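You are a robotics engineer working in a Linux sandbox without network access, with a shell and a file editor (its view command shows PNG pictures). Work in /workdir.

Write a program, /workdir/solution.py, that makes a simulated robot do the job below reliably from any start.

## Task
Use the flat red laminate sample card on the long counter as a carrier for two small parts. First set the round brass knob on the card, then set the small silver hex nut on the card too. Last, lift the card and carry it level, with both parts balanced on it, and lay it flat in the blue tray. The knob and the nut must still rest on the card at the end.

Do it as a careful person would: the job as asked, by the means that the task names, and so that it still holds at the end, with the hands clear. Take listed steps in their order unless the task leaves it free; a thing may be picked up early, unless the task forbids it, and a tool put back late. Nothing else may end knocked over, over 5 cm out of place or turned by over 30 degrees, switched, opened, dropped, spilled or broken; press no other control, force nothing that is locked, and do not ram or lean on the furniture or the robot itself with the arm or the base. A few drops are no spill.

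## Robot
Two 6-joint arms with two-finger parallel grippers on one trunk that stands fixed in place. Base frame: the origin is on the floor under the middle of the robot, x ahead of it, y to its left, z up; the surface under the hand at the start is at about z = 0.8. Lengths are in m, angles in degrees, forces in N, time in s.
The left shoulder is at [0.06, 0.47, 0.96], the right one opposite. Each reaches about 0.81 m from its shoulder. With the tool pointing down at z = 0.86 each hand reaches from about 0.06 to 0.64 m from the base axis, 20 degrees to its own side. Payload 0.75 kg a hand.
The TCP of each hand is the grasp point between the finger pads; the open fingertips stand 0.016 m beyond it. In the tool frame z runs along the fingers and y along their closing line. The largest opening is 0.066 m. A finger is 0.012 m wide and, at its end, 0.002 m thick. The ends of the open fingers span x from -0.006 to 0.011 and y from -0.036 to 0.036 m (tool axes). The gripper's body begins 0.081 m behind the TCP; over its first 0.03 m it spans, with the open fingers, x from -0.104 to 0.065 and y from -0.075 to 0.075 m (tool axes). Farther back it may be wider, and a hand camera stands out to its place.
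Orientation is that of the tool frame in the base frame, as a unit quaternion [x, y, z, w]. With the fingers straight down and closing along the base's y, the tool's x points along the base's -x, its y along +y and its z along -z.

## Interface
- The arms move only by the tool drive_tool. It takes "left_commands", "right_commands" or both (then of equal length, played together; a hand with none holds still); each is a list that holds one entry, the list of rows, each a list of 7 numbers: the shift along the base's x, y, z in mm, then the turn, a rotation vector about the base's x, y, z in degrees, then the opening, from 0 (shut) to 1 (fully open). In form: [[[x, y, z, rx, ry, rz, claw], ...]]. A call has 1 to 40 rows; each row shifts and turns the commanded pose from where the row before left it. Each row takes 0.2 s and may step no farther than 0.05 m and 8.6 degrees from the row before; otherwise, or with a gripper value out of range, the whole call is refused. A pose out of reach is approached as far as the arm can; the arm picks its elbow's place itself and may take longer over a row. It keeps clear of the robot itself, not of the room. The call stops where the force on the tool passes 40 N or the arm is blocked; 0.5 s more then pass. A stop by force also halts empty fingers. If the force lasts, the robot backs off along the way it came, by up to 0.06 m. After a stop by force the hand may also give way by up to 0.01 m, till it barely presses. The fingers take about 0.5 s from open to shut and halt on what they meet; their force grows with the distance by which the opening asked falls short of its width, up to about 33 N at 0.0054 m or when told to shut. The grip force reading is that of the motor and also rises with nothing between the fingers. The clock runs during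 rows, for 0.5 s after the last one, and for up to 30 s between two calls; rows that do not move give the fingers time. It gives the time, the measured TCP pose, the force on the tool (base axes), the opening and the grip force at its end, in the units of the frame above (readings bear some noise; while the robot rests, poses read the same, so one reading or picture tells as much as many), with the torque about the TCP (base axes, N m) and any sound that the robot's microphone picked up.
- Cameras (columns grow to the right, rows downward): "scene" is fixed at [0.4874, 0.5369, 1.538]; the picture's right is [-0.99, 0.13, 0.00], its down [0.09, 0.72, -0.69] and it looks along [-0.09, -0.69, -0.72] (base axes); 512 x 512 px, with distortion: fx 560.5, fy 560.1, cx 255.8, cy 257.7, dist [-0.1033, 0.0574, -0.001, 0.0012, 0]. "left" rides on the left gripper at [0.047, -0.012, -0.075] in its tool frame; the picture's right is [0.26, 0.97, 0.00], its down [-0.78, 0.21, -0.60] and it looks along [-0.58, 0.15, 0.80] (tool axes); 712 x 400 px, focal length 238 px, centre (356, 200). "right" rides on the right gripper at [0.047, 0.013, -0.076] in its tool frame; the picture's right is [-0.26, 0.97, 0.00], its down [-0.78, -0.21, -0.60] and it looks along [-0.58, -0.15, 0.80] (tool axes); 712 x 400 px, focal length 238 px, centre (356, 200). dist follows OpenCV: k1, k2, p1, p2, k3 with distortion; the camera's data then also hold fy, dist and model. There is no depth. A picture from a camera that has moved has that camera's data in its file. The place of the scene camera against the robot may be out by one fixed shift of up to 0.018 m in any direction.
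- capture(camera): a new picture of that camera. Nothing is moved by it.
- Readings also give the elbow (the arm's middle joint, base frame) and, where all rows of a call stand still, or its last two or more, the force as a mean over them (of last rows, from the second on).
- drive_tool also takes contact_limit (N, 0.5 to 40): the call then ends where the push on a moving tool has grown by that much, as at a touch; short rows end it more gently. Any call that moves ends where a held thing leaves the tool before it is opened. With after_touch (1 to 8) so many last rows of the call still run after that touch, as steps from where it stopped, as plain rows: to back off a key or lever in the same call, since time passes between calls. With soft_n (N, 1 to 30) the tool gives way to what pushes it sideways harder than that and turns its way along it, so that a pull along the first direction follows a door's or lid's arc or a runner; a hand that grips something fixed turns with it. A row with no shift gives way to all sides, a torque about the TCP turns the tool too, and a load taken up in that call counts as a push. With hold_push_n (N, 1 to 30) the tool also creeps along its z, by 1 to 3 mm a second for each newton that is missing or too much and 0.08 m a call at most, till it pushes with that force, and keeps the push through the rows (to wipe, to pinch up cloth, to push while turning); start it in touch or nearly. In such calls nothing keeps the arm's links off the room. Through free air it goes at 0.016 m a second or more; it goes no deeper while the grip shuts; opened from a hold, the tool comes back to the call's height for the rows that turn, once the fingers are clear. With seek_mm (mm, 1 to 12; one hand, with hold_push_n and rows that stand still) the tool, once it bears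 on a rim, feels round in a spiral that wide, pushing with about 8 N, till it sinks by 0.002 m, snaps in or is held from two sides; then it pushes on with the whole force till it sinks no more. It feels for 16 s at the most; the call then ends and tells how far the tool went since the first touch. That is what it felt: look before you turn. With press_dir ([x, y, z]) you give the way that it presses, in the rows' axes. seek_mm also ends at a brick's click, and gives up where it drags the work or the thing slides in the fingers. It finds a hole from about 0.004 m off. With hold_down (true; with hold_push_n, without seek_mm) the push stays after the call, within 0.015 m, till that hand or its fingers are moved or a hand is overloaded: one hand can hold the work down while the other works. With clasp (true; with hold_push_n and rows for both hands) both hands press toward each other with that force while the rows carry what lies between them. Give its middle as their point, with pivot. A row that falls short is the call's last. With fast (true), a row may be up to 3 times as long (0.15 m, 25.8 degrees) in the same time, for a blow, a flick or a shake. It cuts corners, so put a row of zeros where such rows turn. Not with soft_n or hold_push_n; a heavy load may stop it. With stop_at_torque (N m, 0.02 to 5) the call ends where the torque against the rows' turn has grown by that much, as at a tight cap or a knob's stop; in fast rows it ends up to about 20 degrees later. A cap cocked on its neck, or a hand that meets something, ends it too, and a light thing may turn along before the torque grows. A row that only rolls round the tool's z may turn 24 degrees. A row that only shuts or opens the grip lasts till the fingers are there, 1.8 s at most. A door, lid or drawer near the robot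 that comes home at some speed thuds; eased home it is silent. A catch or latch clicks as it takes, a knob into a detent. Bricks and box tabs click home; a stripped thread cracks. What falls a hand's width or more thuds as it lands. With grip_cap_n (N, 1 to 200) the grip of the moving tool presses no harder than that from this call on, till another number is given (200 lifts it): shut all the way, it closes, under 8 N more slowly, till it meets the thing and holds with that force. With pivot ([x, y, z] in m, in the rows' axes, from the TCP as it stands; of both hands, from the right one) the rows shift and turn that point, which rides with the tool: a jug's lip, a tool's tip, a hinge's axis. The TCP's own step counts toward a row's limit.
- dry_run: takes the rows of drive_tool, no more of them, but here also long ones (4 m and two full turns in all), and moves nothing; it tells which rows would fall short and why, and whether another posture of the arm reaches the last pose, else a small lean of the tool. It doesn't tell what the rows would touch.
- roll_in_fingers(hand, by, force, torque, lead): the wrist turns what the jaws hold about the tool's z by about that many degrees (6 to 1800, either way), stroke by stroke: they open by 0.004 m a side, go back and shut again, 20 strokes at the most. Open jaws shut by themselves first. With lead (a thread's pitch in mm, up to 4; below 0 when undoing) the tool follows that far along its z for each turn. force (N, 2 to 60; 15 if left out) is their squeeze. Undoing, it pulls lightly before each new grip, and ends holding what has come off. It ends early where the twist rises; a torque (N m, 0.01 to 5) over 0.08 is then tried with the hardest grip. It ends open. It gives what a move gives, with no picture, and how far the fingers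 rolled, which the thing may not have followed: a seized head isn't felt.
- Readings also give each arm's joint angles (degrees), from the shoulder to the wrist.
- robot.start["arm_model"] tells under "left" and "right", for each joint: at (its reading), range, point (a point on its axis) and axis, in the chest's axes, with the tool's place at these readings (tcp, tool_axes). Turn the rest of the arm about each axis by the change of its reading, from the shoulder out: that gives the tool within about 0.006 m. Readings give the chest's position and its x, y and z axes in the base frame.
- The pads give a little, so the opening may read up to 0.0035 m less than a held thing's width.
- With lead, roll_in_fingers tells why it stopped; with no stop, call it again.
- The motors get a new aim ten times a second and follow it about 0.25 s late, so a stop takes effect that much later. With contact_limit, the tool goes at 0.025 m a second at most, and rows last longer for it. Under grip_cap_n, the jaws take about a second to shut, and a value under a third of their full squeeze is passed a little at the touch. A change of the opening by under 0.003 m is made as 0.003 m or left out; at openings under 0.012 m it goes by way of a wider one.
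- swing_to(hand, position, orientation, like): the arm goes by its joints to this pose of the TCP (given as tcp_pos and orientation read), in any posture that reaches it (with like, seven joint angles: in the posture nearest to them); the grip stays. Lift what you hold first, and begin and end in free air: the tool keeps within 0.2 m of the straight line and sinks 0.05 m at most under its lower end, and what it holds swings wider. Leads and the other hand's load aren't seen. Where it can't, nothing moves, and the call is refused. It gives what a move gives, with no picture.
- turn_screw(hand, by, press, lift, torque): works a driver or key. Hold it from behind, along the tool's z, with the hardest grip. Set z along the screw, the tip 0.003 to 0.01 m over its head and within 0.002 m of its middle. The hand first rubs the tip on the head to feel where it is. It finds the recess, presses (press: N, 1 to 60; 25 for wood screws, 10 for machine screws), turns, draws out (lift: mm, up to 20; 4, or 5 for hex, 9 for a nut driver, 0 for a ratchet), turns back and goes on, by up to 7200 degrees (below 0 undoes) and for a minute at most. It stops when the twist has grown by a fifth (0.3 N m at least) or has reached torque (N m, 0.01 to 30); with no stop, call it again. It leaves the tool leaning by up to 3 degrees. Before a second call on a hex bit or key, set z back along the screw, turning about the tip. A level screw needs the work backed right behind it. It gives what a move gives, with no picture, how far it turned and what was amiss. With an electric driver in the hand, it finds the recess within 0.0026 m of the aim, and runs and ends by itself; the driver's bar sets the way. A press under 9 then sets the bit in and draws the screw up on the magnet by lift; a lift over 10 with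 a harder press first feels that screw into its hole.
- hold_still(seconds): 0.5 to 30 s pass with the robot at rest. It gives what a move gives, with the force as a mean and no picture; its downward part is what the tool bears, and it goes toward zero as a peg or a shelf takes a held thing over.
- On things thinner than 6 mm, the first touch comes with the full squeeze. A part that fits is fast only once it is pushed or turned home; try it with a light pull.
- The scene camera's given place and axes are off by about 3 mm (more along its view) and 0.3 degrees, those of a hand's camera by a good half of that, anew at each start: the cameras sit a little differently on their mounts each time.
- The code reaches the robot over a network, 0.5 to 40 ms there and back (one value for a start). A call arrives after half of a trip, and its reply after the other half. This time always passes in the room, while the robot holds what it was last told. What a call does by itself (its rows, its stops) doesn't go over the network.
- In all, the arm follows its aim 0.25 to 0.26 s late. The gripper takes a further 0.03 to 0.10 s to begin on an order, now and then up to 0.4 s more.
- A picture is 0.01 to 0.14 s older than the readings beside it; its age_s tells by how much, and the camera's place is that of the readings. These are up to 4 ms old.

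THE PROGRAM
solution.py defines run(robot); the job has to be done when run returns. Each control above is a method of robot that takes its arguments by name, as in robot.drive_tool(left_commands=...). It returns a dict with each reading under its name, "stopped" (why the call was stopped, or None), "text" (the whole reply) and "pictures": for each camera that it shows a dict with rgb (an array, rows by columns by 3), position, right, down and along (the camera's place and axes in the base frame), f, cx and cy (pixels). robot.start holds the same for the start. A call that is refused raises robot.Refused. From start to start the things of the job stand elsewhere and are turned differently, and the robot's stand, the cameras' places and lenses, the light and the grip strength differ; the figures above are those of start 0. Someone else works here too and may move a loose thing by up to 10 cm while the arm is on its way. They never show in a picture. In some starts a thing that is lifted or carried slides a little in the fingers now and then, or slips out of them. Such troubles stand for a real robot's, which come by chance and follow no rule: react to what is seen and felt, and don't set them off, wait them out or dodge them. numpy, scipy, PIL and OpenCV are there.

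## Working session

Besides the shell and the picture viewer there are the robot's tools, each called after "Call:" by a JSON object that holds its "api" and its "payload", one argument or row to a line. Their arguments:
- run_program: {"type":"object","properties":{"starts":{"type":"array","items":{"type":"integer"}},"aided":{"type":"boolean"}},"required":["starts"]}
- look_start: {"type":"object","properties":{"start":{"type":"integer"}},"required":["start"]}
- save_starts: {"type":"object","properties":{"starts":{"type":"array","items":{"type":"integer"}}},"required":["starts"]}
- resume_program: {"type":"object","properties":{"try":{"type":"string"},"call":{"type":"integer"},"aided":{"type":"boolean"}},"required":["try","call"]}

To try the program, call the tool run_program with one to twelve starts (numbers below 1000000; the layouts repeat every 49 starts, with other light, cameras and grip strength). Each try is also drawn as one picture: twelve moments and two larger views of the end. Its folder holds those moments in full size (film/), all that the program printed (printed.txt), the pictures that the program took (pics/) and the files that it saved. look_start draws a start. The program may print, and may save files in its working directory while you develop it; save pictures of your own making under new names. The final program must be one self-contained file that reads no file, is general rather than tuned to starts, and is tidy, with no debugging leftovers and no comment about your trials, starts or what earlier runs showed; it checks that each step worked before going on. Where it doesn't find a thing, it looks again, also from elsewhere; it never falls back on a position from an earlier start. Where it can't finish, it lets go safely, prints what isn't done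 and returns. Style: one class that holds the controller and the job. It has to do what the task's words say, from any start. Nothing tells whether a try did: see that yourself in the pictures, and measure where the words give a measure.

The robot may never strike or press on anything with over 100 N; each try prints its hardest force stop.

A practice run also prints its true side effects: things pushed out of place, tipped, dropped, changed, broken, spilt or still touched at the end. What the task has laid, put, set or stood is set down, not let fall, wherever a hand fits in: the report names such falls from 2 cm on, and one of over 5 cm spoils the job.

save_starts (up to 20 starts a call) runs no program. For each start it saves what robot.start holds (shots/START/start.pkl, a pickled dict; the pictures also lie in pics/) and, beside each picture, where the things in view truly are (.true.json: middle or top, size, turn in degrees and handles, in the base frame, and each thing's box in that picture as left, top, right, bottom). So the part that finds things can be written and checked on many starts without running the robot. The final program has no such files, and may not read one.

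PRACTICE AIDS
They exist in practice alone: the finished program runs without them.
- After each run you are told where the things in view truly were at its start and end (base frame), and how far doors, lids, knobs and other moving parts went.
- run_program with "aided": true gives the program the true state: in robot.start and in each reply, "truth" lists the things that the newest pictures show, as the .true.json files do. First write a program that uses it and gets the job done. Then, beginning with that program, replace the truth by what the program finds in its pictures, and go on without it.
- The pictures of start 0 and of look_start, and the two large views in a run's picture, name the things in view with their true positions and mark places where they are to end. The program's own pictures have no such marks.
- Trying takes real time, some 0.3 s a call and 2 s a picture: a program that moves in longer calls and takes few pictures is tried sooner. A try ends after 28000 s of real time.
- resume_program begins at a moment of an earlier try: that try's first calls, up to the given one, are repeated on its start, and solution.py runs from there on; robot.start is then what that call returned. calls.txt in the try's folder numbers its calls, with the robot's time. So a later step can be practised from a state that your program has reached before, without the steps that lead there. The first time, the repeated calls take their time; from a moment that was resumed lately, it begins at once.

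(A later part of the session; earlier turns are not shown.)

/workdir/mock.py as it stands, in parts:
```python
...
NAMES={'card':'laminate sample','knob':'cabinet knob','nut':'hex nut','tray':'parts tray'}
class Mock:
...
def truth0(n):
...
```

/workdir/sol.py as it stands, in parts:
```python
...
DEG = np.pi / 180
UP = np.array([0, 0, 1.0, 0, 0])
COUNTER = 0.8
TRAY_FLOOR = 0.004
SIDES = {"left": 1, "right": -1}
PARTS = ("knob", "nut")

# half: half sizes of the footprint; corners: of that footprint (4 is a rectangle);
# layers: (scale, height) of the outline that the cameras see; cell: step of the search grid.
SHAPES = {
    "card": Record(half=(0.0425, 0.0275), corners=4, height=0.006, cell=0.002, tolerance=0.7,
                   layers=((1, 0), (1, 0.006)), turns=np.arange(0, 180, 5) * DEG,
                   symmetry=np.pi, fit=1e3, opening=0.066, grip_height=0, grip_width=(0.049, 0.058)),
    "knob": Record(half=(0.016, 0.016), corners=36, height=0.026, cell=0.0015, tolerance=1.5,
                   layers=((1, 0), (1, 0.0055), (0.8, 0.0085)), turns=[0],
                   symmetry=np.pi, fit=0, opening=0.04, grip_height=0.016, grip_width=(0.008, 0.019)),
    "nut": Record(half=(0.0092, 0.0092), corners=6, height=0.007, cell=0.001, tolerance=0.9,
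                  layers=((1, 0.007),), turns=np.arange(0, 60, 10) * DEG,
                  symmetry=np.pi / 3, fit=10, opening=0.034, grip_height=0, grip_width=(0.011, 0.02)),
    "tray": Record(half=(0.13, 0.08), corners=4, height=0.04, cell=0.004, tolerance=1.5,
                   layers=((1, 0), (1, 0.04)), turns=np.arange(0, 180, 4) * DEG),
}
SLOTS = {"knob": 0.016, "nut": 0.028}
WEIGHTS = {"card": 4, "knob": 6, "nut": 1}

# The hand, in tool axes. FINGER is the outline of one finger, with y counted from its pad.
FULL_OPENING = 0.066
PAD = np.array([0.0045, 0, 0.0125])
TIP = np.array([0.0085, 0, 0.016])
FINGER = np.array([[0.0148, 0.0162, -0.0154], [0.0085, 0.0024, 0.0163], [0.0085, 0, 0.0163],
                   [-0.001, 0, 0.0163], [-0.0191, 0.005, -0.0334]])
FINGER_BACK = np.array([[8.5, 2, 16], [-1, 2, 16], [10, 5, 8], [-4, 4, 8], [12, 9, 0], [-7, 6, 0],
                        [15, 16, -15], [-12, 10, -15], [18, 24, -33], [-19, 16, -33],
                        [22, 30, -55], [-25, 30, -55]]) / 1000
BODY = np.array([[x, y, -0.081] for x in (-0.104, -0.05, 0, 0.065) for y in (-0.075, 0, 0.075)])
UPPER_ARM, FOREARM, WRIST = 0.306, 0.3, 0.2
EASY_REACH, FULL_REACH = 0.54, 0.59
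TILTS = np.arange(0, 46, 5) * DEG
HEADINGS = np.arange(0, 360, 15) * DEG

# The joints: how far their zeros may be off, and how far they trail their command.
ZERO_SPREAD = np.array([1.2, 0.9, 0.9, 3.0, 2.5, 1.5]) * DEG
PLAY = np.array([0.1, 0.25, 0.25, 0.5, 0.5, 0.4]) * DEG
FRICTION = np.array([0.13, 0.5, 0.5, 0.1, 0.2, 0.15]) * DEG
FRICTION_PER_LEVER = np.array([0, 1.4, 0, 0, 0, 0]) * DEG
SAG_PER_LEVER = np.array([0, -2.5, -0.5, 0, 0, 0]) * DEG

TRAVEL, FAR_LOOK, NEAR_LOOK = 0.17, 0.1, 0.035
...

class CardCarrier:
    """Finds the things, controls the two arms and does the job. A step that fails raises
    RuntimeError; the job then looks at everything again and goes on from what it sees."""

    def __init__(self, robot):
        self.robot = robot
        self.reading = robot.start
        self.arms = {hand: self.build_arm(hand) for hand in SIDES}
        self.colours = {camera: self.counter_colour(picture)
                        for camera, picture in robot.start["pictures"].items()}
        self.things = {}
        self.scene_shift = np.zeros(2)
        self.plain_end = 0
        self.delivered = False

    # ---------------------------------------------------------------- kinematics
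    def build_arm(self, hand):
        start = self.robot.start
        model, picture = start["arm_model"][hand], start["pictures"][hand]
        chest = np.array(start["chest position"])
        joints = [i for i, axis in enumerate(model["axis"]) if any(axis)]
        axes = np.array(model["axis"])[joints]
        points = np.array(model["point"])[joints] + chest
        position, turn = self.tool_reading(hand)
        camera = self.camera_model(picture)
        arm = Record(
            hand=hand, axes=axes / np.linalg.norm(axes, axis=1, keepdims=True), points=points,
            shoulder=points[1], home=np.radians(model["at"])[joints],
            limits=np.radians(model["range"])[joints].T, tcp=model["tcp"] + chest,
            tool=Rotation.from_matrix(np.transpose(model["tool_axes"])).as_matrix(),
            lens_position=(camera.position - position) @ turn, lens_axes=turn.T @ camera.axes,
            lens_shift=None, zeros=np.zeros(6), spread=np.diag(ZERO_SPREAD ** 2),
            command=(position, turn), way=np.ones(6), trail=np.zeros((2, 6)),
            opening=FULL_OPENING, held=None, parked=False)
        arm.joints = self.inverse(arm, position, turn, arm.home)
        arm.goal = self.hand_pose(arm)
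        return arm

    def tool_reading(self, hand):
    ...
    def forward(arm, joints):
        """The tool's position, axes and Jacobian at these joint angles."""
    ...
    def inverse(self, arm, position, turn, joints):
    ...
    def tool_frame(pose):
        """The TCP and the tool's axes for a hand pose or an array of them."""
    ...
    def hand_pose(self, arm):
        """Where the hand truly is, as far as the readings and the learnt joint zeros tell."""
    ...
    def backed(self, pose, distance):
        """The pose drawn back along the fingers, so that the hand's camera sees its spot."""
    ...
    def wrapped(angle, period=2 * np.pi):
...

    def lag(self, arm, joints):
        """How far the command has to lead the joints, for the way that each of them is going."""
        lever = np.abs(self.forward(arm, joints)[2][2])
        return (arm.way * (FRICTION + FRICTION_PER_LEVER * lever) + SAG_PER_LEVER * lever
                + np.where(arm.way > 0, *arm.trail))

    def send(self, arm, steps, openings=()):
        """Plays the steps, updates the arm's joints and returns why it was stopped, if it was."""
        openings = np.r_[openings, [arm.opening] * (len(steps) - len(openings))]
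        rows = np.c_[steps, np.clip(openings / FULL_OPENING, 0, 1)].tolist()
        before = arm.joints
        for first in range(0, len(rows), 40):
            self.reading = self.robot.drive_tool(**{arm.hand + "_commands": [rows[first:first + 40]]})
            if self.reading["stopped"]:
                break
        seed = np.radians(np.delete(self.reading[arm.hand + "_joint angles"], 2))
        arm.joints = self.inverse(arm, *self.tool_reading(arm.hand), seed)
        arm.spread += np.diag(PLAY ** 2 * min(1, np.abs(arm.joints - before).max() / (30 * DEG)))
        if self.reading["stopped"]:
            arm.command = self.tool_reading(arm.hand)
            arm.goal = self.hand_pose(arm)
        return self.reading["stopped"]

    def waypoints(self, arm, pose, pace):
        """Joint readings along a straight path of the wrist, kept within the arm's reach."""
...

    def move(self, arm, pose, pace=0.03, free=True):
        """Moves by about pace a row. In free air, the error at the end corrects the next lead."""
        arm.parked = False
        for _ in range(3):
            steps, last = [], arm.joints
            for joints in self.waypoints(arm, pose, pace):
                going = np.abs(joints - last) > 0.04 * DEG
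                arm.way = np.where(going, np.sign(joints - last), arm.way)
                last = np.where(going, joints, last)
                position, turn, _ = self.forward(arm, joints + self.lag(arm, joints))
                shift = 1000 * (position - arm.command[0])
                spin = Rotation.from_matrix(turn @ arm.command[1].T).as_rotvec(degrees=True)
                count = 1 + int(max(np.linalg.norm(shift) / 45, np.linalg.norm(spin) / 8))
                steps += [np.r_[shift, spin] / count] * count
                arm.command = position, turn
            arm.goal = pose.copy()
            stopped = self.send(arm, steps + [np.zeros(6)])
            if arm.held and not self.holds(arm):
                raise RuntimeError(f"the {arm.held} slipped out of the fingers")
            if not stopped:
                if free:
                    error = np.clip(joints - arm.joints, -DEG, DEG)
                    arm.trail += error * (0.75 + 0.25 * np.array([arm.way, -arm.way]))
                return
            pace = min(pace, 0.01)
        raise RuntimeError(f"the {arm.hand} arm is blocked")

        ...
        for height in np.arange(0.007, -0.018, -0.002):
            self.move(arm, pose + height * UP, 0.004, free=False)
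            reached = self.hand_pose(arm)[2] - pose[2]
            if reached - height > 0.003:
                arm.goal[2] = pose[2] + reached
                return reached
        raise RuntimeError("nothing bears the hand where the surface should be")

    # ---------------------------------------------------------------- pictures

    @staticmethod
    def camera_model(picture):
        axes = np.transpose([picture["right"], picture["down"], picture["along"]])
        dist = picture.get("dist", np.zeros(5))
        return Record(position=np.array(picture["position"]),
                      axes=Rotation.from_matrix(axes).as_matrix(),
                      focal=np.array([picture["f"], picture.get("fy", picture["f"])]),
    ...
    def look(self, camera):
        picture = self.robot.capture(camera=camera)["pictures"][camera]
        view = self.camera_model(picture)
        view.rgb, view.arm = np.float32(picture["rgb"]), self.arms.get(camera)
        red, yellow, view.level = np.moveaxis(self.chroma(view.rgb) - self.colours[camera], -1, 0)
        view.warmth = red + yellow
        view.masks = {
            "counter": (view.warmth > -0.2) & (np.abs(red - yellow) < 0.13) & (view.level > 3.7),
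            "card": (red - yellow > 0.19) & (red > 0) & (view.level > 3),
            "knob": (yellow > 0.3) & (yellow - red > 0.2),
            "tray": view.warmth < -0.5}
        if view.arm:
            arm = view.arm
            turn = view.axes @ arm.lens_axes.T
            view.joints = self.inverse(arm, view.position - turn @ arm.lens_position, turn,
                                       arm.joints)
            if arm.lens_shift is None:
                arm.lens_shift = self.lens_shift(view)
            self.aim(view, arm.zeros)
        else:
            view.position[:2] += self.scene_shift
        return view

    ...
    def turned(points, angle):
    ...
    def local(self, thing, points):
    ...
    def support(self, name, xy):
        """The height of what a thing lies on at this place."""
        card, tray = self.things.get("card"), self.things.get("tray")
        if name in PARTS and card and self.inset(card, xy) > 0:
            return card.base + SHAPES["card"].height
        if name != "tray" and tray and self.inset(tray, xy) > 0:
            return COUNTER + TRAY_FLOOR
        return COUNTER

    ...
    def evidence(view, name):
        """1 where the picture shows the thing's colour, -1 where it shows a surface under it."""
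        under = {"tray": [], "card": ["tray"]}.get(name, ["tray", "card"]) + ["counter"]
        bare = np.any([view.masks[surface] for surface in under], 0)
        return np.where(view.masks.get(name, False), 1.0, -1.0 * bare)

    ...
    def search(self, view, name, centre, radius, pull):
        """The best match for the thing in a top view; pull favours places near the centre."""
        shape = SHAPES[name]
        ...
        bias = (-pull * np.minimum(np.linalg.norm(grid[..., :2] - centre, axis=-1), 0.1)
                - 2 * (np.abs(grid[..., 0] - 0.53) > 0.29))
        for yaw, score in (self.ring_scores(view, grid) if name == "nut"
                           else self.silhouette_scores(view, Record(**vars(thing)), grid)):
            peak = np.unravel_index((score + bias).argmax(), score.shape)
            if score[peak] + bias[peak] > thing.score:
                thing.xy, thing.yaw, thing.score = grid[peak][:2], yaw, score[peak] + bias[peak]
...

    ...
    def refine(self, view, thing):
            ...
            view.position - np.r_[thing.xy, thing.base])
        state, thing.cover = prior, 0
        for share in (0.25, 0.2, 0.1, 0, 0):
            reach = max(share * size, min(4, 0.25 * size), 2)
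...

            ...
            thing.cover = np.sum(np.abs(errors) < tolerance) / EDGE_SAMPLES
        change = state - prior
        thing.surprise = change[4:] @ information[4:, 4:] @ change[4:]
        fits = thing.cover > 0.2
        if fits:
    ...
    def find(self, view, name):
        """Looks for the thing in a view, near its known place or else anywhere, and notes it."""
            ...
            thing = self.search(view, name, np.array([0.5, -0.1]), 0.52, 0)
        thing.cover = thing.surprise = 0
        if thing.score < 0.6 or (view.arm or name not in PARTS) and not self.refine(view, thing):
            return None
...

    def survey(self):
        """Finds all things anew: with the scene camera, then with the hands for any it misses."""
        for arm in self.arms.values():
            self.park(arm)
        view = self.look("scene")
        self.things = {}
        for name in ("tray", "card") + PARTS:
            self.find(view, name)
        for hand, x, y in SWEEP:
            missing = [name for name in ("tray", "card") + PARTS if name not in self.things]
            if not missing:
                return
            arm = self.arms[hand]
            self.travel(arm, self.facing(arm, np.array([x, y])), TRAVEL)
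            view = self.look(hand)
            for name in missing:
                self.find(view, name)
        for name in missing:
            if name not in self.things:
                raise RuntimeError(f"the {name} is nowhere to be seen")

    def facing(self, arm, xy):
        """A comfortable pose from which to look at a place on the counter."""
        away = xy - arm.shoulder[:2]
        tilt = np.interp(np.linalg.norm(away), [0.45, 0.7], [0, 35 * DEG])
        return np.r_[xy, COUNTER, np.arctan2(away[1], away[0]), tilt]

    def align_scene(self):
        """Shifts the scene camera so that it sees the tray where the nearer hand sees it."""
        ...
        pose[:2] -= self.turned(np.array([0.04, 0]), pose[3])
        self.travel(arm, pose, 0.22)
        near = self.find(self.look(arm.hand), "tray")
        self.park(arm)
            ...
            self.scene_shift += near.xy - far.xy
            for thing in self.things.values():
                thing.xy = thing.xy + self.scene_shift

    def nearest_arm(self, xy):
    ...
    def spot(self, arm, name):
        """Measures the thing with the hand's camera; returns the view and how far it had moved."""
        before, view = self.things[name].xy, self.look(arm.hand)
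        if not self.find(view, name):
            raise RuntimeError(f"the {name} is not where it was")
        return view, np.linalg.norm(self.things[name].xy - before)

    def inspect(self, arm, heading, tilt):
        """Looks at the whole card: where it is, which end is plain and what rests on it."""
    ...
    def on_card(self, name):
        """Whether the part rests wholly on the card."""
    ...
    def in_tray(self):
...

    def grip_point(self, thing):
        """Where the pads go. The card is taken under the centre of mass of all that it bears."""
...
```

```bash
cd /workdir && cp sol.py sol_v1.py && python3 - <<'EOF'
s=open('sol.py').read()
def between(a,b):
    i=s.index(a); j=s.index(b,i); return s[i:j]
def sub(a,b,new):
    global s
    old=between(a,b); s=s.replace(old,new)
def rep(a,b):
    global s
    assert s.count(a)==1,(a,s.count(a)); s=s.replace(a,b)

sub('# half: half sizes','class CardCarrier','''# half: half sizes of the footprint; corners: of that footprint (4 is a rectangle);
# layers: (scale, height) of the outline that the cameras see; cell: step of the search grid;
# tolerance: of its edges in pixels; margin: how far the hand keeps from it;
# fit: the cost of gripping it askew, which repeats with symmetry.
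SHAPES = {
    "card": Record(half=(0.0425, 0.0275), corners=4, height=0.006, layers=((1, 0), (1, 0.006)),
                   cell=0.002, turns=np.arange(0, 180, 5) * DEG, tolerance=0.7, margin=0.012,
                   fit=1e3, symmetry=np.pi, opening=0.066, grip_height=0, widths=(0.049, 0.058)),
    "knob": Record(half=(0.016, 0.016), corners=36, height=0.026,
                   layers=((1, 0), (1, 0.0055), (0.8, 0.0085)),
                   cell=0.0015, turns=[0], tolerance=1.5, margin=0.012,
                   fit=0, symmetry=np.pi, opening=0.042, grip_height=0.014, widths=(0.008, 0.019)),
    "nut": Record(half=(0.0092, 0.0092), corners=6, height=0.007, layers=((1, 0.007),),
                  cell=0.001, turns=[0], tolerance=0.9, margin=0.012,
                  fit=10, symmetry=np.pi / 3, opening=0.034, grip_height=0, widths=(0.011, 0.02)),
    "tray": Record(half=(0.13, 0.08), corners=4, height=0.04, layers=((1, 0), (1, 0.04)),
                   cell=0.004, turns=np.arange(0, 180, 4) * DEG, tolerance=1.5, margin=0.025),
    "sander": Record(half=(0.061, 0.061), corners=36, height=0.118, layers=((1, 0.112),),
                     cell=0.004, turns=[0], margin=0.05),
}
SLOTS = {"knob": 0.018, "nut": 0.026}
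WEIGHTS = {"card": 4, "knob": 6, "nut": 1}

# The hand, in tool axes. FINGER is the outline of one finger, with y counted from its pad.
FULL_OPENING = 0.066
PAD = np.array([0.0045, 0, 0.0125])
TIP = np.array([0.0085, 0, 0.018])
FINGER = np.array([[0.0148, 0.0162, -0.0154], [0.0085, 0.0024, 0.0163], [0.0085, 0, 0.0163],
                   [-0.001, 0, 0.0163], [-0.0191, 0.005, -0.0334]])
FINGER_BACK = np.array([[8.5, 2, 18], [-1, 2, 18], [10, 5, 8], [-4, 4, 8], [12, 9, 0], [-7, 6, 0],
                        [15, 16, -15], [-12, 10, -15], [18, 24, -33], [-19, 16, -33],
                        [22, 30, -55], [-25, 30, -55]]) / 1000
BODY = np.array([[x, y, z] for x in (-0.104, -0.02, 0.065) for y in (-0.075, -0.025, 0.025, 0.075)
                 for z in (-0.081, -0.125, -0.17)])
UPPER_ARM, FOREARM, WRIST = 0.306, 0.3, 0.2
EASY_REACH, LONG_REACH, FULL_REACH = 0.54, 0.583, 0.598
TILTS = np.arange(0, 51, 5) * DEG
HEADINGS = np.arange(0, 360, 15) * DEG

# The joints: how far their zeros may be off, and how far they trail their command.
ZERO_SPREAD = np.array([1.2, 0.9, 0.9, 3.0, 2.5, 1.5]) * DEG
PLAY = np.array([0.1, 0.25, 0.25, 0.5, 0.5, 0.4]) * DEG
FRICTION = np.array([0.15, 0.15, 0.4, 0.1, 0.19, 0.17]) * DEG
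FRICTION_PER_LEVER = np.array([0, 2.0, 0, 0, 0, 0]) * DEG
SAG_PER_LEVER = np.array([0, 2.6, 1.45, 0, 0.9, 0]) * DEG

CRUISE = COUNTER + 0.15
WIDE_LOOK, FAR_LOOK, NEAR_LOOK = 0.22, 0.1, 0.035
SWEEP = [("left", 0.42, 0.05), ("left", 0.58, 0.12), ("left", 0.42, 0.22), ("right", 0.56, -0.08),
         ("right", 0.38, -0.1), ("right", 0.45, -0.3)]
STAGES = [np.array([x, y]) for x in np.arange(0.38, 0.5, 0.035) for y in np.arange(-4, 5) * 0.03]
EDGE_SAMPLES = 120
ROUNDS = 20


''')
rep('''        self.things = {}
        self.scene_shift = np.zeros(2)
''','''        self.things = {}
        self.mirages, self.setbacks, self.attempt = [], [], None
        self.scene_shift, self.mapped = np.zeros(2), False
''')
rep('''            command=(position, turn), way=np.ones(6), trail=np.zeros((2, 6)),
            opening=FULL_OPENING, held=None, parked=False)
        arm.joints = self.inverse(arm, position, turn, arm.home)
''','''            trail=np.zeros(6), opening=FULL_OPENING, held=None, refuge=None, parked=False)
        arm.joints = self.inverse(arm, position, turn, arm.home)
        arm.command = self.command_for(arm, arm.joints, 0)
''')
sub('    def lag(self','    def send(self','''    def command_for(self, arm, joints, way):
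        """The tool pose to ask for, so that joints which are going this way stop at these angles."""
        lever = self.forward(arm, joints)[2][2]
        lead = way * (FRICTION + FRICTION_PER_LEVER * np.abs(lever)) + SAG_PER_LEVER * lever
        return self.forward(arm, joints + lead + arm.trail)[:2]

''')
sub('    def move(self','    # ---------------------------------------------------------------- pictures','''    def follow(self, arm, path):
        """Drives the joints along a path; returns why the arm was stopped, if it was."""
        steps, last, way = [], arm.joints, np.zeros(6)
        for joints in path:
            going = np.abs(joints - last) > 0.08 * DEG
            way, last = np.where(going, np.sign(joints - last), way), np.where(going, joints, last)
            position, turn = self.command_for(arm, joints, way)
            shift = 1000 * (position - arm.command[0])
            spin = Rotation.from_matrix(turn @ arm.command[1].T).as_rotvec(degrees=True)
            count = 1 + int(max(np.linalg.norm(shift) / 45, np.linalg.norm(spin) / 8))
            steps += [np.r_[shift, spin] / count] * count
            arm.command = position, turn
        stopped = self.send(arm, steps + [np.zeros(6)])
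        if arm.held and not self.holds(arm):
            raise RuntimeError(f"the {arm.held} slipped out of the fingers")
        return stopped

    def move(self, arm, pose, pace=0.03, free=True):
        """Moves by about pace a row. In free air, the error at the end corrects the next lead.
        A stretched arm's friction reads as a large force, so it may go on after a stop."""
        arm.parked = False
        for _ in range(4):
            path, arm.goal = self.waypoints(arm, pose, pace), pose.copy()
            if not self.follow(arm, path):
                break
            position, turn = self.tool_reading(arm.hand)
            if np.linalg.norm(position - WRIST * turn[:, 2] - arm.shoulder) < EASY_REACH:
                raise RuntimeError(f"the {arm.hand} arm ran into something")
            pace = min(pace, 0.01)
        else:
            raise RuntimeError(f"the {arm.hand} arm is blocked")
        if free:
            error = path[-1] - arm.joints
            if pose[2] < CRUISE and self.forward(arm, arm.joints)[2][2] @ error < -0.012:
                raise RuntimeError(f"something holds the {arm.hand} hand up")
            arm.trail += 0.35 * np.clip(error, -DEG, DEG)

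    def set_fingers(self, arm, *openings):
        """Leads the fingers through these openings, one a row, and gives them time to get there."""
        if openings != (arm.opening,):
            arm.opening = openings[-1]
            self.send(arm, np.zeros((len(openings) + 3, 6)), openings[:-1])

    def holds(self, arm):
        low, high = SHAPES[arm.held].widths
        return low < self.reading[arm.hand + "_width"] < high

    def travel(self, arm, pose, distance):
        """Brings an empty hand, over everything on the counter, to that distance from the pose."""
        for other in self.arms.values():
            if other is not arm:
                self.park(other)
        target = self.backed(pose, distance)
        if np.linalg.norm((target - arm.goal) * [1, 1, 0, 0.1, 0]) > 0.08:
            self.rise(arm)
            above = self.backed(pose, max(distance, FAR_LOOK))
            if above[2] < CRUISE:
                self.move(arm, above + (CRUISE - above[2]) * UP)
        self.move(arm, target, 0.02)

    def rise(self, arm):
        missing = CRUISE - arm.goal[2]
        if missing > 0.005:
            pose = self.backed(arm.goal, 0.7 * missing)
            self.move(arm, pose + (CRUISE - pose[2]) * UP, 0.02)

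    def park(self, arm):
        if not arm.parked:
            side = SIDES[arm.hand]
            self.rise(arm)
            self.move(arm, np.array([0.12, 0.22 * side, COUNTER + 0.22, -70 * DEG * side, 0]))
            arm.parked = True

    def touch_down(self, arm, pose):
        """Lowers the hand in short steps till it is held up, then takes the push off it.
        Returns how far above the pose that was."""
        self.move(arm, pose + 0.016 * UP, 0.008)
        self.move(arm, pose + 0.009 * UP, 0.004)
        behind = 0
        for height in np.arange(0.006, -0.025, -0.003):
            self.move(arm, pose + height * UP, 0.004, free=False)
            reached = self.hand_pose(arm)[2] - pose[2]
            if behind > 0.003 and reached - height > 0.006:
                self.follow(arm, [arm.joints])
                arm.goal[2] = pose[2] + reached
                return reached
            behind = reached - height
        raise RuntimeError("nothing bears the hand where the surface should be")

''')
rep('''            "tray": view.warmth < -0.5}
''','''            "tray": view.warmth < -0.5,
            "sander": (np.abs(red - yellow - 0.21) < 0.13) & (view.warmth > -0.25)}
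''')
rep('''        if name != "tray" and tray and self.inset(tray, xy) > 0:''','''        if name in PARTS + ("card",) and tray and self.inset(tray, xy) > 0:''')
rep('''        under = {"tray": [], "card": ["tray"]}.get(name, ["tray", "card"]) + ["counter"]
''','''        under = ["counter"] + ["tray"] * (name != "tray") + ["card"] * (name in PARTS)
''')
rep('''                - 2 * (np.abs(grid[..., 0] - 0.53) > 0.29))
''','''                - 2 * (np.abs(grid[..., 0] - 0.53) > 0.29))
        for mirage in self.mirages:
            if mirage.name == name and not view.arm:
                bias -= 0.4 * (np.linalg.norm(grid[..., :2] - mirage.xy, axis=-1) < 0.025)
''')
rep('''        state, thing.cover = prior, 0
''','''        state, thing.cover = prior, 0
''')
rep('''        change = state - prior
        thing.surprise = change[4:] @ information[4:, 4:] @ change[4:]
''','')
rep('''        thing.cover = thing.surprise = 0
''','')
sub('    def survey(self','    def facing(self','''    def survey(self):
        """Finds all things anew: with the scene camera, then with the hands for any it misses."""
        for arm in self.arms.values():
            self.park(arm)
        view = self.look("scene")
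        self.things = {name: thing for name, thing in self.things.items() if name not in JOB}
        missing = [name for name in JOB if not self.find(view, name)]
        for hand, x, y in SWEEP:
            if missing:
                arm = self.arms[hand]
                self.travel(arm, self.facing(arm, np.array([x, y])), 0.17)
                view = self.look(hand)
                missing = [name for name in missing if not self.find(view, name)]
        if missing:
            raise RuntimeError(f"the {missing[0]} is nowhere to be seen")

    def find_sander(self):
        """Looks down on the left arm's part of the counter for the sander's high disc."""
        arm, middle = self.arms["left"], np.array([0.46, 0.34])
        self.travel(arm, self.facing(arm, middle), 0.3)
        sander = self.search(self.look("left"), "sander", middle, 0.3, 0)
        if sander.score > 0.6:
            self.things["sander"] = sander
        self.park(arm)

''')
rep('''PARTS = ("knob", "nut")
''','''PARTS = ("knob", "nut")
JOB = ("tray", "card") + PARTS
''')
rep('''        self.travel(arm, pose, 0.22)
''','''        self.travel(arm, pose, WIDE_LOOK)
''')
rep('''            for thing in self.things.values():
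                thing.xy = thing.xy + self.scene_shift
''','''            for name in JOB:
                self.things[name].xy = self.things[name].xy + self.scene_shift
''')
rep('''        if not self.find(view, name):
            raise RuntimeError(f"the {name} is not where it was")
''','''        if not self.find(view, name):
            self.mirages.append(self.things[name])
            raise RuntimeError(f"the {name} is not where it was")
''')
i=s.index('    def grip_point(self')
s=s[:i]+'''    def load(self, name):
        """The parts that ride on this thing."""
        return [part for part in PARTS if name == "card" and self.on_card(part)]

    def grips(self, name):
        """Rows of x, y, z and cost: where the pads may go. The card is taken under the centre
        of mass of all that it bears; an empty one also by its ends, to gain reach."""
        thing, load = self.things[name], self.load(name)
        moment = sum(WEIGHTS[part] * self.local(thing, self.things[part].xy)[0] for part in load)
        middle = moment / sum(WEIGHTS[part] for part in load + [name])
        offsets = (0, -0.028, 0.028) if name == "card" and not load else (0,)
        return np.array([[*thing.xy + self.turned(np.array([middle + offset, 0]), thing.yaw),
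                          thing.base + SHAPES[name].grip_height, 60 * abs(offset)]
                         for offset in offsets])

    def destinations(self, name, stage=None):
        """Rows of x, y, z and cost: the places where the thing is to be set down."""
        card, tray = self.things["card"], self.things["tray"]
        if stage:
            return np.array([[*stage.xy, stage.base, 0]])
        if name == "card":
            return np.array([[*tray.xy + self.turned(np.array([along, 0]), tray.yaw),
                              COUNTER + TRAY_FLOOR, 20 * abs(along)]
                             for along in (0, -0.025, 0.025, -0.045, 0.045)])
        axis = self.turned(np.array([1, 0]), card.yaw)
        other = PARTS[name == "knob"]
        if self.on_card(other):
            side = -np.sign(axis @ (self.things[other].xy - card.xy))
        else:
            side = np.sign(np.cos(card.yaw - self.plain_end)) * (-1 if name == "knob" else 1)
        height = card.base + SHAPES["card"].height + SHAPES[name].grip_height
        return np.array([[*card.xy + side * SLOTS[name] * axis, height, 0]])

    def hand_points(self, poses, opening):
        """Points on the outside of the hand, for each of these poses."""
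        finger = FINGER_BACK + [0, opening / 2, 0]
        position, turn = self.tool_frame(poses)
        hand = np.vstack([finger, finger * [1, -1, 1], BODY])
        return position[:, None] + hand @ turn.transpose(0, 2, 1)

    def room(self, points, ignored, extra=0):
        """How far each set of points keeps from the things: 1 is enough, 0 is touching."""
        room = np.full(points.shape[:-1], np.inf)
        for name, thing in self.things.items():
            if name not in ignored:
                inset = self.inset(thing, points[..., :2])
                beside = np.abs(inset - 0.003) - 0.003 if name == "tray" else -inset
                above = points[..., 2] - thing.base - SHAPES[name].height
                room = np.minimum(room, np.maximum(beside / (SHAPES[name].margin + extra),
                                                   above / HEADROOM))
        return room.min(-1)

    def options(self, arm, places, headings, tilts, opening, ignored):
        """All hand poses at these places, tilt by tilt, and how awkward each of them is."""
        poses = np.array([[*place[:3], self.heading(arm, heading), tilt, place[3]]
                          for tilt in tilts for place in places for heading in headings])
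        poses, cost = poses[:, :5], poses[:, 5]
        position, turn = self.tool_frame(poses)
        wrist = position - WRIST * turn[..., 2] - arm.shoulder
        reach, bearing = np.linalg.norm(wrist, axis=1), np.arctan2(wrist[:, 1], wrist[:, 0])
        slope = np.arcsin(wrist[:, 2] / reach) - np.arccos(np.minimum(
            (reach ** 2 + FOREARM ** 2 - UPPER_ARM ** 2) / (2 * reach * FOREARM), 1))
        forearm = np.c_[self.turned(np.outer(np.cos(slope), [1, 0]), bearing), np.sin(slope)]
        bend = np.arccos((forearm * turn[..., 2]).sum(1))
        twist = np.abs(poses[:, 3] - bearing)
        room = self.room(self.hand_points(poses, opening), ignored)
        strains = np.maximum(0, [
            (reach - EASY_REACH) / 0.04, (reach - LONG_REACH) / 0.006, poses[:, 4] / (47 * DEG),
            (poses[:, 4] - 40 * DEG) / (8 * DEG), twist / (165 * DEG),
            (35 * DEG - bend) / (12 * DEG), (1 - room) / 0.6, (0.35 - room) / 0.1])
        cost = cost + (strains ** 2).sum(0)
        cost[(reach > FULL_REACH) | (twist > 115 * DEG)] = np.inf
        return poses.reshape(len(tilts), -1, 5), cost.reshape(len(tilts), -1)

    def put_options(self, arm, name, stage, headings, tilts):
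        if stage:
            headings = [stage.yaw, stage.yaw + np.pi]
        return self.options(arm, self.destinations(name, stage), headings, tilts,
                            SHAPES[name].widths[1] + 0.008, [name, "card"] + self.load(name))

    def plan(self, name, stage=None, like=None):
        """The easiest way for one hand to take the thing and set it down with the same tilt.
        Given an earlier plan, it keeps that arm and changes as little as it can."""
        thing, shape = self.things[name], SHAPES[name]
        askew = shape.fit * self.wrapped(HEADINGS, shape.symmetry) ** 2
        headings, askew = thing.yaw + HEADINGS[askew < 5], askew[askew < 5]
        grips, best = self.grips(name), Record(cost=np.inf)
        for arm in [like.arm] if like else self.arms.values():
            takes, take_cost = self.options(arm, grips, headings, TILTS, shape.opening, [name])
            take_cost += np.tile(askew, len(grips))
            if like:
                take_cost += np.abs(takes - like.take) @ [5, 5, 0, 1, 2]
            for failed in self.setbacks:
                if failed.name == name and failed.arm is arm:
                    apart = np.abs(takes - failed.take)
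                    take_cost += (apart[..., :2].max(-1) < 0.04) * (0.5 + 2 * (apart[..., 3] < 0.4))
            puts, put_cost = self.put_options(arm, name, stage, HEADINGS, TILTS)
            cost = (take_cost[:, :, None] + put_cost[:, None]
                    + 0.1 * (takes[:, :, None, 3] - puts[:, None, :, 3]) ** 2)
            tilt, take, put = np.unravel_index(cost.argmin(), cost.shape)
            if cost.min() < min(best.cost, 40):
                best = Record(cost=cost.min(), name=name, stage=stage, arm=arm,
                              take=takes[tilt, take], put=puts[tilt, put])
        return best

    def better_place(self, names):
        """The card as it would lie at a free place from which the job is easier, if there is one.
        A card that lacks a part does not stay in the tray."""
        card = self.things["card"]
        best, least = None, sum(self.plan(name).cost for name in names) - 3
        if card.base > COUNTER and names != ["card"]:
            least = np.inf
        riders = self.load("card")
        others = [thing for name, thing in self.things.items() if name not in ["card"] + riders]
        for xy in STAGES:
            if least < 1 or max(self.inset(thing, xy) for thing in others) > -0.08:
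                continue
            for yaw in HEADINGS[:12:2]:
                stage = Record(name="card", xy=xy, yaw=yaw, base=COUNTER)
                cost = self.plan("card", stage).cost
                if cost < least:
                    things = self.things
                    self.things = {**things, **self.relocated("card", [*card.xy, card.base, card.yaw],
                                                              [*xy, COUNTER, yaw])}
                    cost += sum(self.plan(name).cost for name in names)
                    self.things = things
                if cost < least:
                    best, least = stage, cost
        return best

    def relocated(self, name, start, end):
        """The thing and its load as they lie once a grip on it has gone from start to end."""
        turn, things = end[3] - start[3], [self.things[key] for key in [name] + self.load(name)]
        return {thing.name: Record(name=thing.name, yaw=thing.yaw + turn,
                                   xy=end[:2] + self.turned(thing.xy - start[:2], turn),
                                   base=thing.base + end[2] - start[2]) for thing in things}

    # ---------------------------------------------------------------- handling

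    def take(self, plan):
        """Homes in on the thing, shuts the fingers on it and checks that they hold it.
        Returns the plan as it then stands, or None if the thing is out of this arm's reach."""
        arm, name, shape = plan.arm, plan.name, SHAPES[plan.name]
        distance = NEAR_LOOK if name == "card" else FAR_LOOK
        for _ in range(10):
            self.attempt = plan
            if distance:
                self.travel(arm, plan.take, distance)
                self.set_fingers(arm, shape.opening)
            elif shape.grip_height:
                self.move(arm, plan.take + 0.008 * UP, 0.008)
                self.move(arm, plan.take, 0.004)
            else:
                self.touch_down(arm, plan.take)
            moved = self.spot(arm, name)[1]
            plan = self.plan(name, plan.stage, plan)
            if plan.cost == np.inf:
                return None
            if not distance:
                miss = plan.take - self.hand_pose(arm)
                miss[:2] = self.turned(miss[:2], -plan.take[3])
                if np.all(np.abs(miss[:3]) < [0.0035, 0.005, 0.004]):
                    break
                self.move(arm, arm.goal + 0.02 * UP, 0.006)
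            turn = np.abs(plan.take[3:] - arm.goal[3:]).max()
            near = distance <= NEAR_LOOK and turn < 8 * DEG and moved < 0.008
            distance = FAR_LOOK if moved > 0.03 else 0 if near else NEAR_LOOK
        else:
            raise RuntimeError(f"the fingers do not get around the {name}")
        plan.take[3:] = arm.goal[3:]
        plan.put[4] = arm.goal[4]
        self.set_fingers(arm, *np.arange(shape.opening, shape.widths[0], -0.004), 0)
        arm.held, arm.refuge = name, plan.take
        if not self.holds(arm):
            raise RuntimeError(f"the fingers missed the {name}")
        self.attempt = None
        return plan

    def lowest_height(self, arm, stop):
        """How low the hand and what it holds can go from where they are to this pose."""
        shape, way = SHAPES[arm.held], np.linspace(arm.goal, stop, 8)
        way[:, 2] = shape.grip_height
        rim = np.c_[self.turned(np.array([1.2 * shape.half[0], 0]), HEADINGS), 0 * HEADINGS]
        points = np.hstack([self.hand_points(way, shape.widths[1]),
                            way[:, None, :3] * [1, 1, 0] + rim])
        for height in np.arange(COUNTER + HEADROOM + 0.003, CRUISE, 0.002):
            if self.room(points + [0, 0, height], [arm.held] + self.load(arm.held), 0.01).min() >= 1:
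                break
        return height + shape.grip_height

    def carry_on(self, arm, pose):
        """Carries the held thing one leg toward the pose, low over the counter and over all that
        is in the way. Returns True once it is above the pose."""
        share = 0.065 / max(0.065, np.linalg.norm((pose - arm.goal) * [1, 1, 0, 0.08, 0]))
        stop = arm.goal + share * (pose - arm.goal)
        stop[2] = self.lowest_height(arm, stop)
        if stop[2] > arm.goal[2] + 0.003:
            self.move(arm, np.r_[arm.goal[:2], stop[2], arm.goal[3:]], 0.005)
        self.move(arm, stop, 0.012)
        rest = self.support(arm.held, stop[:2]) + SHAPES[arm.held].grip_height
        if stop[2] - rest < HEADROOM + 0.006:
            arm.refuge = np.r_[stop[:2], rest, stop[3:]]
        return share == 1

    def slid(self, before, after):
        """Whether the card sits differently in the fingers in these two views of the hand."""
        card = np.uint8(before.masks["card"])
        near = cv2.dilate(card, np.ones((25, 25), np.uint8)) > 0
        return (near & (after.masks["card"] != card)).sum() > 9 * card.sum()

    def retarget(self, plan, pose):
        """Looks at the place where the held thing is to go; returns the pose for it now."""
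        arm, name = plan.arm, plan.name
        if name == "card":
            self.find(self.look("scene"), "tray")
        elif not self.find(self.look(arm.hand), "card"):
            self.find(self.look("scene"), "card")
        poses, costs = self.put_options(arm, name, plan.stage, pose[3] + HEADINGS, [pose[4]])
        costs = costs[0] + np.abs(poses[0] - pose) @ [20, 20, 0, 1, 0]
        if costs.min() > 40:
            raise RuntimeError(f"the {arm.hand} arm cannot set the {name} down at its place")
        return poses[0, costs.argmin()]

    def deliver(self, plan):
        """Carries the held thing to its place, minding that the place may have moved."""
        arm, pose = plan.arm, plan.put
        gripped = self.look(arm.hand) if plan.name == "card" else None
        for _ in range(25):
            arrived = self.carry_on(arm, pose)
            if gripped and not arrived and np.allclose(arm.refuge[:2], arm.goal[:2]):
                if self.slid(gripped, self.look(arm.hand)):
                    raise RuntimeError("the card slid in the fingers")
            if arrived or plan.name == "card":
                pose = self.retarget(plan, pose)
            if arrived and np.linalg.norm((pose - arm.goal) * [1, 1, 0, 0.1, 0]) < 0.008:
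                return pose
        raise RuntimeError(f"the {plan.name} does not get to its place")

    def release(self, arm):
        """Opens the fingers a little and draws them up and away."""
        arm.held = None
        self.set_fingers(arm, min(self.reading[arm.hand + "_width"] + 0.012, FULL_OPENING))
        self.move(arm, arm.goal + 0.03 * UP, 0.005)
        self.rise(arm)

    def transfer(self, name, stage=None):
        """Takes the thing and sets it down where it belongs, or the card at a staging place.
        Returns early if a closer look shows that the step has to be planned anew."""
        names, first = self.to_do(), self.plan(name, stage)
        if first.cost == np.inf:
            raise RuntimeError(f"no arm can move the {name}")
        self.inspect(first.arm, *(first.take if name == "card" else first.put)[3:])
        plan = self.plan(name, stage, first)
        if self.to_do() != names or plan.cost > first.cost + 8:
            return
        plan = self.take(plan)
        if plan:
            pose = self.deliver(plan)
            self.touch_down(plan.arm, pose)
            self.release(plan.arm)
            self.things.update(self.relocated(name, plan.take, pose))

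    # ---------------------------------------------------------------- the job

    def to_do(self):
        """The things that still have to be moved, in their order."""
        return [name for name in PARTS if not self.on_card(name)] + ["card"]

    def advance(self):
        """Does the next step; returns True once the whole job is seen to be done."""
        card = self.things["card"]
        if self.to_do() == ["card"] and self.in_tray():
            arm = self.nearest_arm(card.xy)
            self.inspect(arm, *(self.facing(arm, card.xy) if arm.parked else arm.goal)[3:])
            return self.to_do() == ["card"] and self.in_tray()
        names = self.to_do()
        stage = self.better_place(names)
        self.transfer("card" if stage else names[0], stage)
        return False

    def let_go(self):
        """Sets down whatever a hand still holds, at the last free place that it passed."""
        for arm in self.arms.values():
            if arm.held and self.holds(arm):
                pose, rest = arm.refuge, self.support(arm.held, arm.goal[:2])
                arm.refuge = np.r_[arm.goal[:2], rest + SHAPES[arm.held].grip_height, arm.goal[3:]]
                while not self.carry_on(arm, pose):
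                    pass
                self.touch_down(arm, pose)
            if arm.held:
                self.release(arm)

    def recover(self):
        """Frees the hands and finds out anew how things stand."""
        self.let_go()
        self.survey()
        if not self.mapped:
            self.align_scene()
            self.find_sander()
            self.mapped = True

    def report(self):
        """Prints what is not done."""
        known = all(name in self.things for name in JOB)
        for name in PARTS:
            if not (known and self.on_card(name)):
                print(f"Not done: the {name} is not seen resting on the card.")
        print("Not done: the loaded card is not seen lying in the tray.")

    def work(self):
        done, lost = False, True
        for _ in range(ROUNDS):
            try:
                if lost:
                    self.recover()
                done, lost = self.advance(), False
            except (RuntimeError, self.robot.Refused) as trouble:
                print(f"Looking again: {trouble}.")
                self.setbacks += [self.attempt] if self.attempt else []
                lost = True
            self.attempt = None
            if done:
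                break
        try:
            self.let_go()
            for arm in self.arms.values():
                self.park(arm)
        except (RuntimeError, self.robot.Refused) as trouble:
            print(f"The hands could not be cleared: {trouble}.")
        if done:
            print("Done: the card lies in the tray with the knob and the nut on it.")
        else:
            self.report()


def run(robot):
    CardCarrier(robot).work()
'''
rep('CRUISE = COUNTER + 0.15\n','CRUISE, HEADROOM = COUNTER + 0.15, 0.015\n')
rep('''        self.delivered = False
''','')
open('sol.py','w').write(s)
EOF
cat > dev.py <<'EOF'


# ======== development wrapper (never part of the final program) ========
import pickle, traceback
np.set_printoptions(precision=1, suppress=True, linewidth=220)
_N = {'card': 'laminate sample', 'knob': 'cabinet knob', 'nut': 'hex nut', 'tray': 'parts tray', 'sander': 'disc sander'}
_T = []
def _p(*a): _T.append(' '.join(map(str, a)))
_print = print
def print(*a): _p(*a); _print(*a)
class _Rec:
    def __init__(s, r): s.r = r; s.start = r.start; s.Refused = r.Refused; s.log = []; s.n = 0; s.T = {}; s.up(r.start)
    def up(s, r):
        for t in r.get('truth') or []: s.T[t['name']] = t
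    def drive_tool(s, **k):
        r = s.r.drive_tool(**k); s.n += 1; s.up(r); s.log.append(('drive', s.n, k, r))
        if r['stopped']: print('   STOP', s.n, r['stopped'][:90])
        return r
    def capture(s, **k):
        r = s.r.capture(**k); s.n += 1; s.up(r); s.log.append(('cap', s.n, k, dict(r, T=dict(s.T)))); return r
class Dev(CardCarrier):
    def tr(s, names=('card', 'knob', 'nut')):
        return ' '.join(f"{k}{np.array(t['centre'])*1000}y{t['yaw']:.0f}t{t['tilt']}" for k in names for t in [s.robot.T.get(_N[k])] if t)
    def move(s, arm, pose, pace=0.03, free=True):
        try: super().move(arm, pose, pace, free)
        finally:
            e = s.hand_pose(arm) - pose; r = s.reading
            s.robot.log.append(('move', s.robot.n, arm.hand, dict(pose=pose.copy(), err=e, free=free, held=arm.held, zeros=arm.zeros.copy(), trail=arm.trail.copy(), pace=pace)))
            _p(f"  {s.robot.n} t{r['clock']:.0f} {arm.hand[0]} {'go' if free else 'tc'} {pose[:3]*1000}{np.degrees(pose[3:])} e{e[:3]*1000}{np.degrees(e[3:])} F{np.array(r[arm.hand+'_ft_force'])} w{r[arm.hand+'_width']*1000:.1f}", s.tr([arm.held]) if arm.held else '')
    def search(s, view, name, *a):
        th = super().search(view, name, *a); t = s.robot.T.get(_N[name])
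        c = t and np.array(t['centre'][:2]) + (name == 'sander') * np.array([.049, -.078])
        _p(f"  {s.robot.n} search {view.arm.hand[0] if view.arm else 's'} {name} {th.xy*1000} s{th.score:.2f}", f"err{(th.xy-c)*1000}" if t else '')
        return th
    def refine(s, view, th):
        ok = super().refine(view, th); t = s.robot.T.get(_N[th.name])
        _p(f"  {s.robot.n} see {view.arm.hand[0] if view.arm else 's'} {th.name} ok={ok} {th.xy*1000} y{np.degrees(th.yaw):.0f} b{th.base:.3f} s{th.score:.2f}", f"err{(th.xy-t['centre'][:2])*1000}" if t else '', f"z{np.degrees(view.arm.zeros)}" if view.arm else '')
        return ok
    def slid(s, a, b):
        r = super().slid(a, b); s.robot.log.append(('slid', s.robot.n, r, None)); return r
    def transfer(s, name, stage=None):
        _p('TRANSFER', name, stage, s.tr()); _print('T', name, '(stage)' * bool(stage), end='; '); super().transfer(name, stage); _p('  after', s.tr())
    def touch_down(s, arm, pose):
        h = super().touch_down(arm, pose); _p(f'  TOUCH {h*1000:.1f}', s.tr()); return h
    def take(s, plan):
        _p(f'TAKE {plan.name} {plan.arm.hand} cost {plan.cost:.1f}')
        try: return super().take(plan)
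        finally: _p(f"  GRIP w{s.reading[plan.arm.hand+'_width']*1000:.1f} f{s.reading[plan.arm.hand+'_finger_force']}", s.tr())
def run(robot):
    r = _Rec(robot)
    try: Dev(r).work()
    except Exception: print(traceback.format_exc())
    pickle.dump((r.start, r.log), open('log.pkl', 'wb'))
    open('trace.txt', 'w').write('\n'.join(_T) + '\n')
EOF
cat > t7.py <<'EOF'
from mock import *
def setup(n):
    m=Mock(n); J=CardCarrier(m); T=truth0(n)
    if 'hex nut' not in T: T['hex nut']=dict(centre=[.5,-.05,0],yaw=0)
    for k,nm in NAMES.items(): J.things[k]=Record(name=k,xy=np.array(T[nm]['centre'][:2]),yaw=np.radians(T[nm]['yaw']+(30 if k=='nut' else 0)),base=.8)
    if 'disc sander' in T: J.things['sander']=Record(name='sander',xy=np.array(T['disc sander']['centre'][:2])+[.049,-.078],yaw=0,base=.8)
    for a in J.arms.values(): a.parked=True
    return J
def show(p): return 'none' if p.cost==np.inf else f'{p.arm.hand[0]} {p.cost:.1f} t{np.degrees(p.take[4]):.0f} h{np.degrees(p.take[3]):.0f}>{np.degrees(p.put[3]):.0f}'
if __name__=='__main__':
  for n in range(49):
    J=setup(n); t0=time.time()
    o=' | '.join(show(J.plan(k)) for k in('knob','nut','card'))
    st=J.better_place(J.to_do())
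    if st:
        o+=f'  STAGE {st.xy} {np.degrees(st.yaw):.0f} '+show(J.plan('card',st))
        J.things['card']=st
        o+=' :: '+' | '.join(show(J.plan(k)) for k in('knob','nut','card'))
    print(n,o,'%.0fs'%(time.time()-t0))
EOF
python3 t7.py
```

```text
0 l 0.7 t20 h20>-45 | l 2.3 t40 h-60>-90 | r 0.3 t15 h12>15 0s
1 l 0.8 t25 h2>-45 | l 1.4 t35 h-50>-60 | r 2.2 t30 h-6>-30 1s
2 l 1.3 t30 h-21>-45 | r 7.3 t45 h71>45 | r 2.4 t40 h36>75 0s
3 r 0.4 t20 h65>60 | r 0.8 t25 h70>75 | r 0.0 t0 h28>15 0s
4 l 0.0 t5 h-62>-60 | l 0.6 t25 h-42>-30 | r 0.0 t0 h35>30 0s
5 l 0.4 t20 h-14>-45 | r 1.0 t30 h28>15 | r 0.6 t15 h97>90 0s
6 l 0.4 t20 h-38>-60 | r 1.0 t25 h9>15 | r 0.2 t0 h-23>0 0s
7 l 0.2 t15 h-51>-60 | r 0.1 t10 h70>60 | r 0.1 t5 h54>30 0s
8 l 0.1 t10 h-54>-60 | r 0.9 t25 h53>45 | r 0.1 t0 h26>30 0s
9 l 1.1 t30 h-35>-45 | l 4.8 t45 h-44>-75 | r 3.5 t35 h55>-15  STAGE [ 0.38 -0.09] 0 r 2.4 t40 h55>0 :: r 0.2 t15 h55>60 | r 1.3 t35 h16>0 | r 0.1 t0 h0>15 2s
10 r 0.1 t10 h54>60 | l 1.3 t35 h-46>-30 | r 0.0 t0 h28>30 0s
11 r 0.3 t15 h57>45 | r 2.2 t40 h36>0 | r 0.1 t0 h70>45 0s
12 l 1.1 t30 h-34>-15 | r 2.9 t40 h51>90 | r 0.4 t15 h24>45 11s
13 l 0.6 t20 h-9>-45 | r 1.0 t30 h19>30 | r 0.2 t5 h74>30 0s
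14 l 0.1 t10 h-57>-60 | l 2.5 t40 h-68>-90 | r 0.1 t5 h11>15 0s
15 l 0.7 t25 h-5>-45 | l 1.2 t30 h-3>-45 | r 4.5 t35 h-7>60  STAGE [0.38 0.  ] 90 l 1.6 t30 h-7>-90 :: l 0.2 t15 h-50>-60 | l 0.1 t5 h-63>-60 | r 0.2 t10 h90>45 5s
16 l 0.5 t20 h-65>-60 | r 0.6 t20 h18>30 | r 0.1 t0 h88>60 0s
17 l 1.7 t35 h-4>-60 | l 3.1 t40 h-27>-30 | r 0.1 t5 h79>45 10s
18 l 0.1 t10 h-50>-45 | l 1.6 t35 h-32>-15 | r 14.3 t45 h-0>90  STAGE [0.38 0.  ] 0 l 0.6 t15 h0>0 :: l 0.1 t5 h-50>-60 | r 0.7 t25 h28>45 | r 0.3 t10 h0>15 7s
19 l 1.6 t30 h36>-60 | r 0.3 t15 h53>75 | r 0.3 t0 h-26>0 0s
20 l 0.0 t5 h-45>-45 | r 0.7 t15 h44>60 | r 0.3 t10 h67>45 0s
21 l 0.0 t0 h-45>-45 | r 1.1 t30 h38>30 | r 1.6 t20 h127>75 0s
22 l 0.3 t15 h-24>-60 | l 1.7 t35 h-55>-90 | r 0.1 t0 h86>45 0s
23 l 0.0 t5 h-37>-45 | l 2.1 t40 h-25>0 | r 4.3 t40 h71>120  STAGE [0.38 0.  ] 90 l 0.4 t10 h-109>-90 :: l 0.2 t15 h-37>-45 | l 2.1 t40 h-25>-15 | r 0.3 t10 h90>90 6s
24 r 1.1 t30 h57>60 | r 0.2 t15 h60>45 | r 0.5 t10 h102>60 0s
25 l 0.8 t15 h56>-30 | l 1.0 t30 h-34>-15 | r 4.3 t30 h81>120  STAGE [0.38 0.03] 90 l 0.5 t15 h-99>-90 :: l 0.8 t10 h71>-15 | l 1.0 t30 h-34>-15 | r 0.6 t15 h90>105 5s
26 l 0.1 t10 h-56>-60 | r 2.3 t40 h19>0 | r 0.3 t5 h3>30 0s
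27 l 0.2 t15 h-39>-45 | l 2.0 t40 h-34>-15 | r 0.3 t5 h-19>15 0s
28 r 0.2 t15 h67>60 | l 0.3 t15 h-43>-60 | r 0.1 t0 h83>45 0s
29 l 0.4 t20 h-17>-30 | l 2.3 t40 h-19>0 | r 7.9 t45 h38>105 5s
30 r 0.7 t25 h56>75 | l 1.1 t30 h-45>-60 | r 0.1 t5 h-1>15 0s
31 r 0.2 t15 h52>45 | r 0.8 t25 h47>75 | r 0.4 t0 h-53>-15 0s
32 r 0.4 t20 h55>45 | r 0.2 t15 h28>45 | r 1.6 t20 h113>105 0s
33 r 5.8 t45 h61>75 | r 1.3 t35 h3>30 | r 1.2 t25 h56>60  STAGE [0.38 0.03] 30 r 0.9 t30 h56>30 :: l 0.2 t0 h-74>-60 | r 0.6 t25 h63>60 | r 0.4 t15 h30>45 3s
34 l 0.3 t15 h-56>-60 | r 0.3 t15 h63>60 | r 0.2 t0 h-22>0 0s
35 r 0.4 t20 h58>45 | r 4.0 t45 h44>75 | r 0.7 t25 h55>60 6s
36 l 0.1 t10 h-36>-45 | r 0.6 t25 h58>60 | r 0.2 t10 h74>45 0s
37 r 1.3 t35 h52>45 | l 3.4 t40 h-19>-45 | r 5.7 t45 h97>75  STAGE [0.38 0.  ] 60 l 3.9 t45 h-83>-120 :: l 0.1 t10 h-53>-60 | l 1.0 t30 h-34>-15 | r 0.1 t10 h60>45 6s
38 l 0.8 t25 h-34>-45 | r 2.6 t35 h40>45 | r 2.0 t35 h75>105 11s
39 l 0.5 t20 h-28>-60 | r 0.1 t10 h52>60 | r 0.0 t0 h25>30 0s
40 l 2.1 t40 h8>-45 | l 4.0 t40 h-27>-45 | r 0.9 t20 h7>45  STAGE [0.38 0.  ] 30 r 0.7 t25 h7>30 :: l 0.6 t10 h38>-30 | l 2.1 t40 h-27>-15 | r 0.1 t10 h30>30 11s
41 l 1.4 t35 h-80>-45 | l 2.6 t40 h6>-45 | none  STAGE [0.38 0.  ] 90 l 2.3 t40 h-70>-90 :: l 0.2 t15 h-50>-60 | l 0.6 t25 h-54>-75 | r 0.3 t10 h90>75 7s
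42 r 0.7 t25 h57>60 | r 0.3 t15 h36>30 | r 0.2 t0 h91>45 0s
43 l 0.0 t5 h-41>-45 | l 2.6 t40 h-43>15 | l 3.3 t30 h-105>-45 1s
44 r 0.2 t15 h51>45 | l 1.1 t30 h-56>-75 | r 0.6 t20 h71>90 0s
45 l 1.1 t25 h35>-45 | r 0.4 t20 h30>45 | r 0.1 t0 h76>45 0s
46 l 0.6 t20 h-9>-45 | l 1.0 t30 h-56>-60 | r 0.4 t0 h126>60 0s
47 l 0.1 t10 h-44>-60 | l 2.5 t40 h-33>-15 | r 0.0 t0 h34>30 0s
48 l 4.3 t45 h26>-45 | r 0.7 t25 h67>45 | r 2.0 t30 h-21>60  STAGE [0.38 0.03] 30 r 1.8 t30 h-21>30 :: l 0.9 t10 h71>0 | r 0.5 t20 h67>60 | r 0.4 t15 h30>45 3s
```

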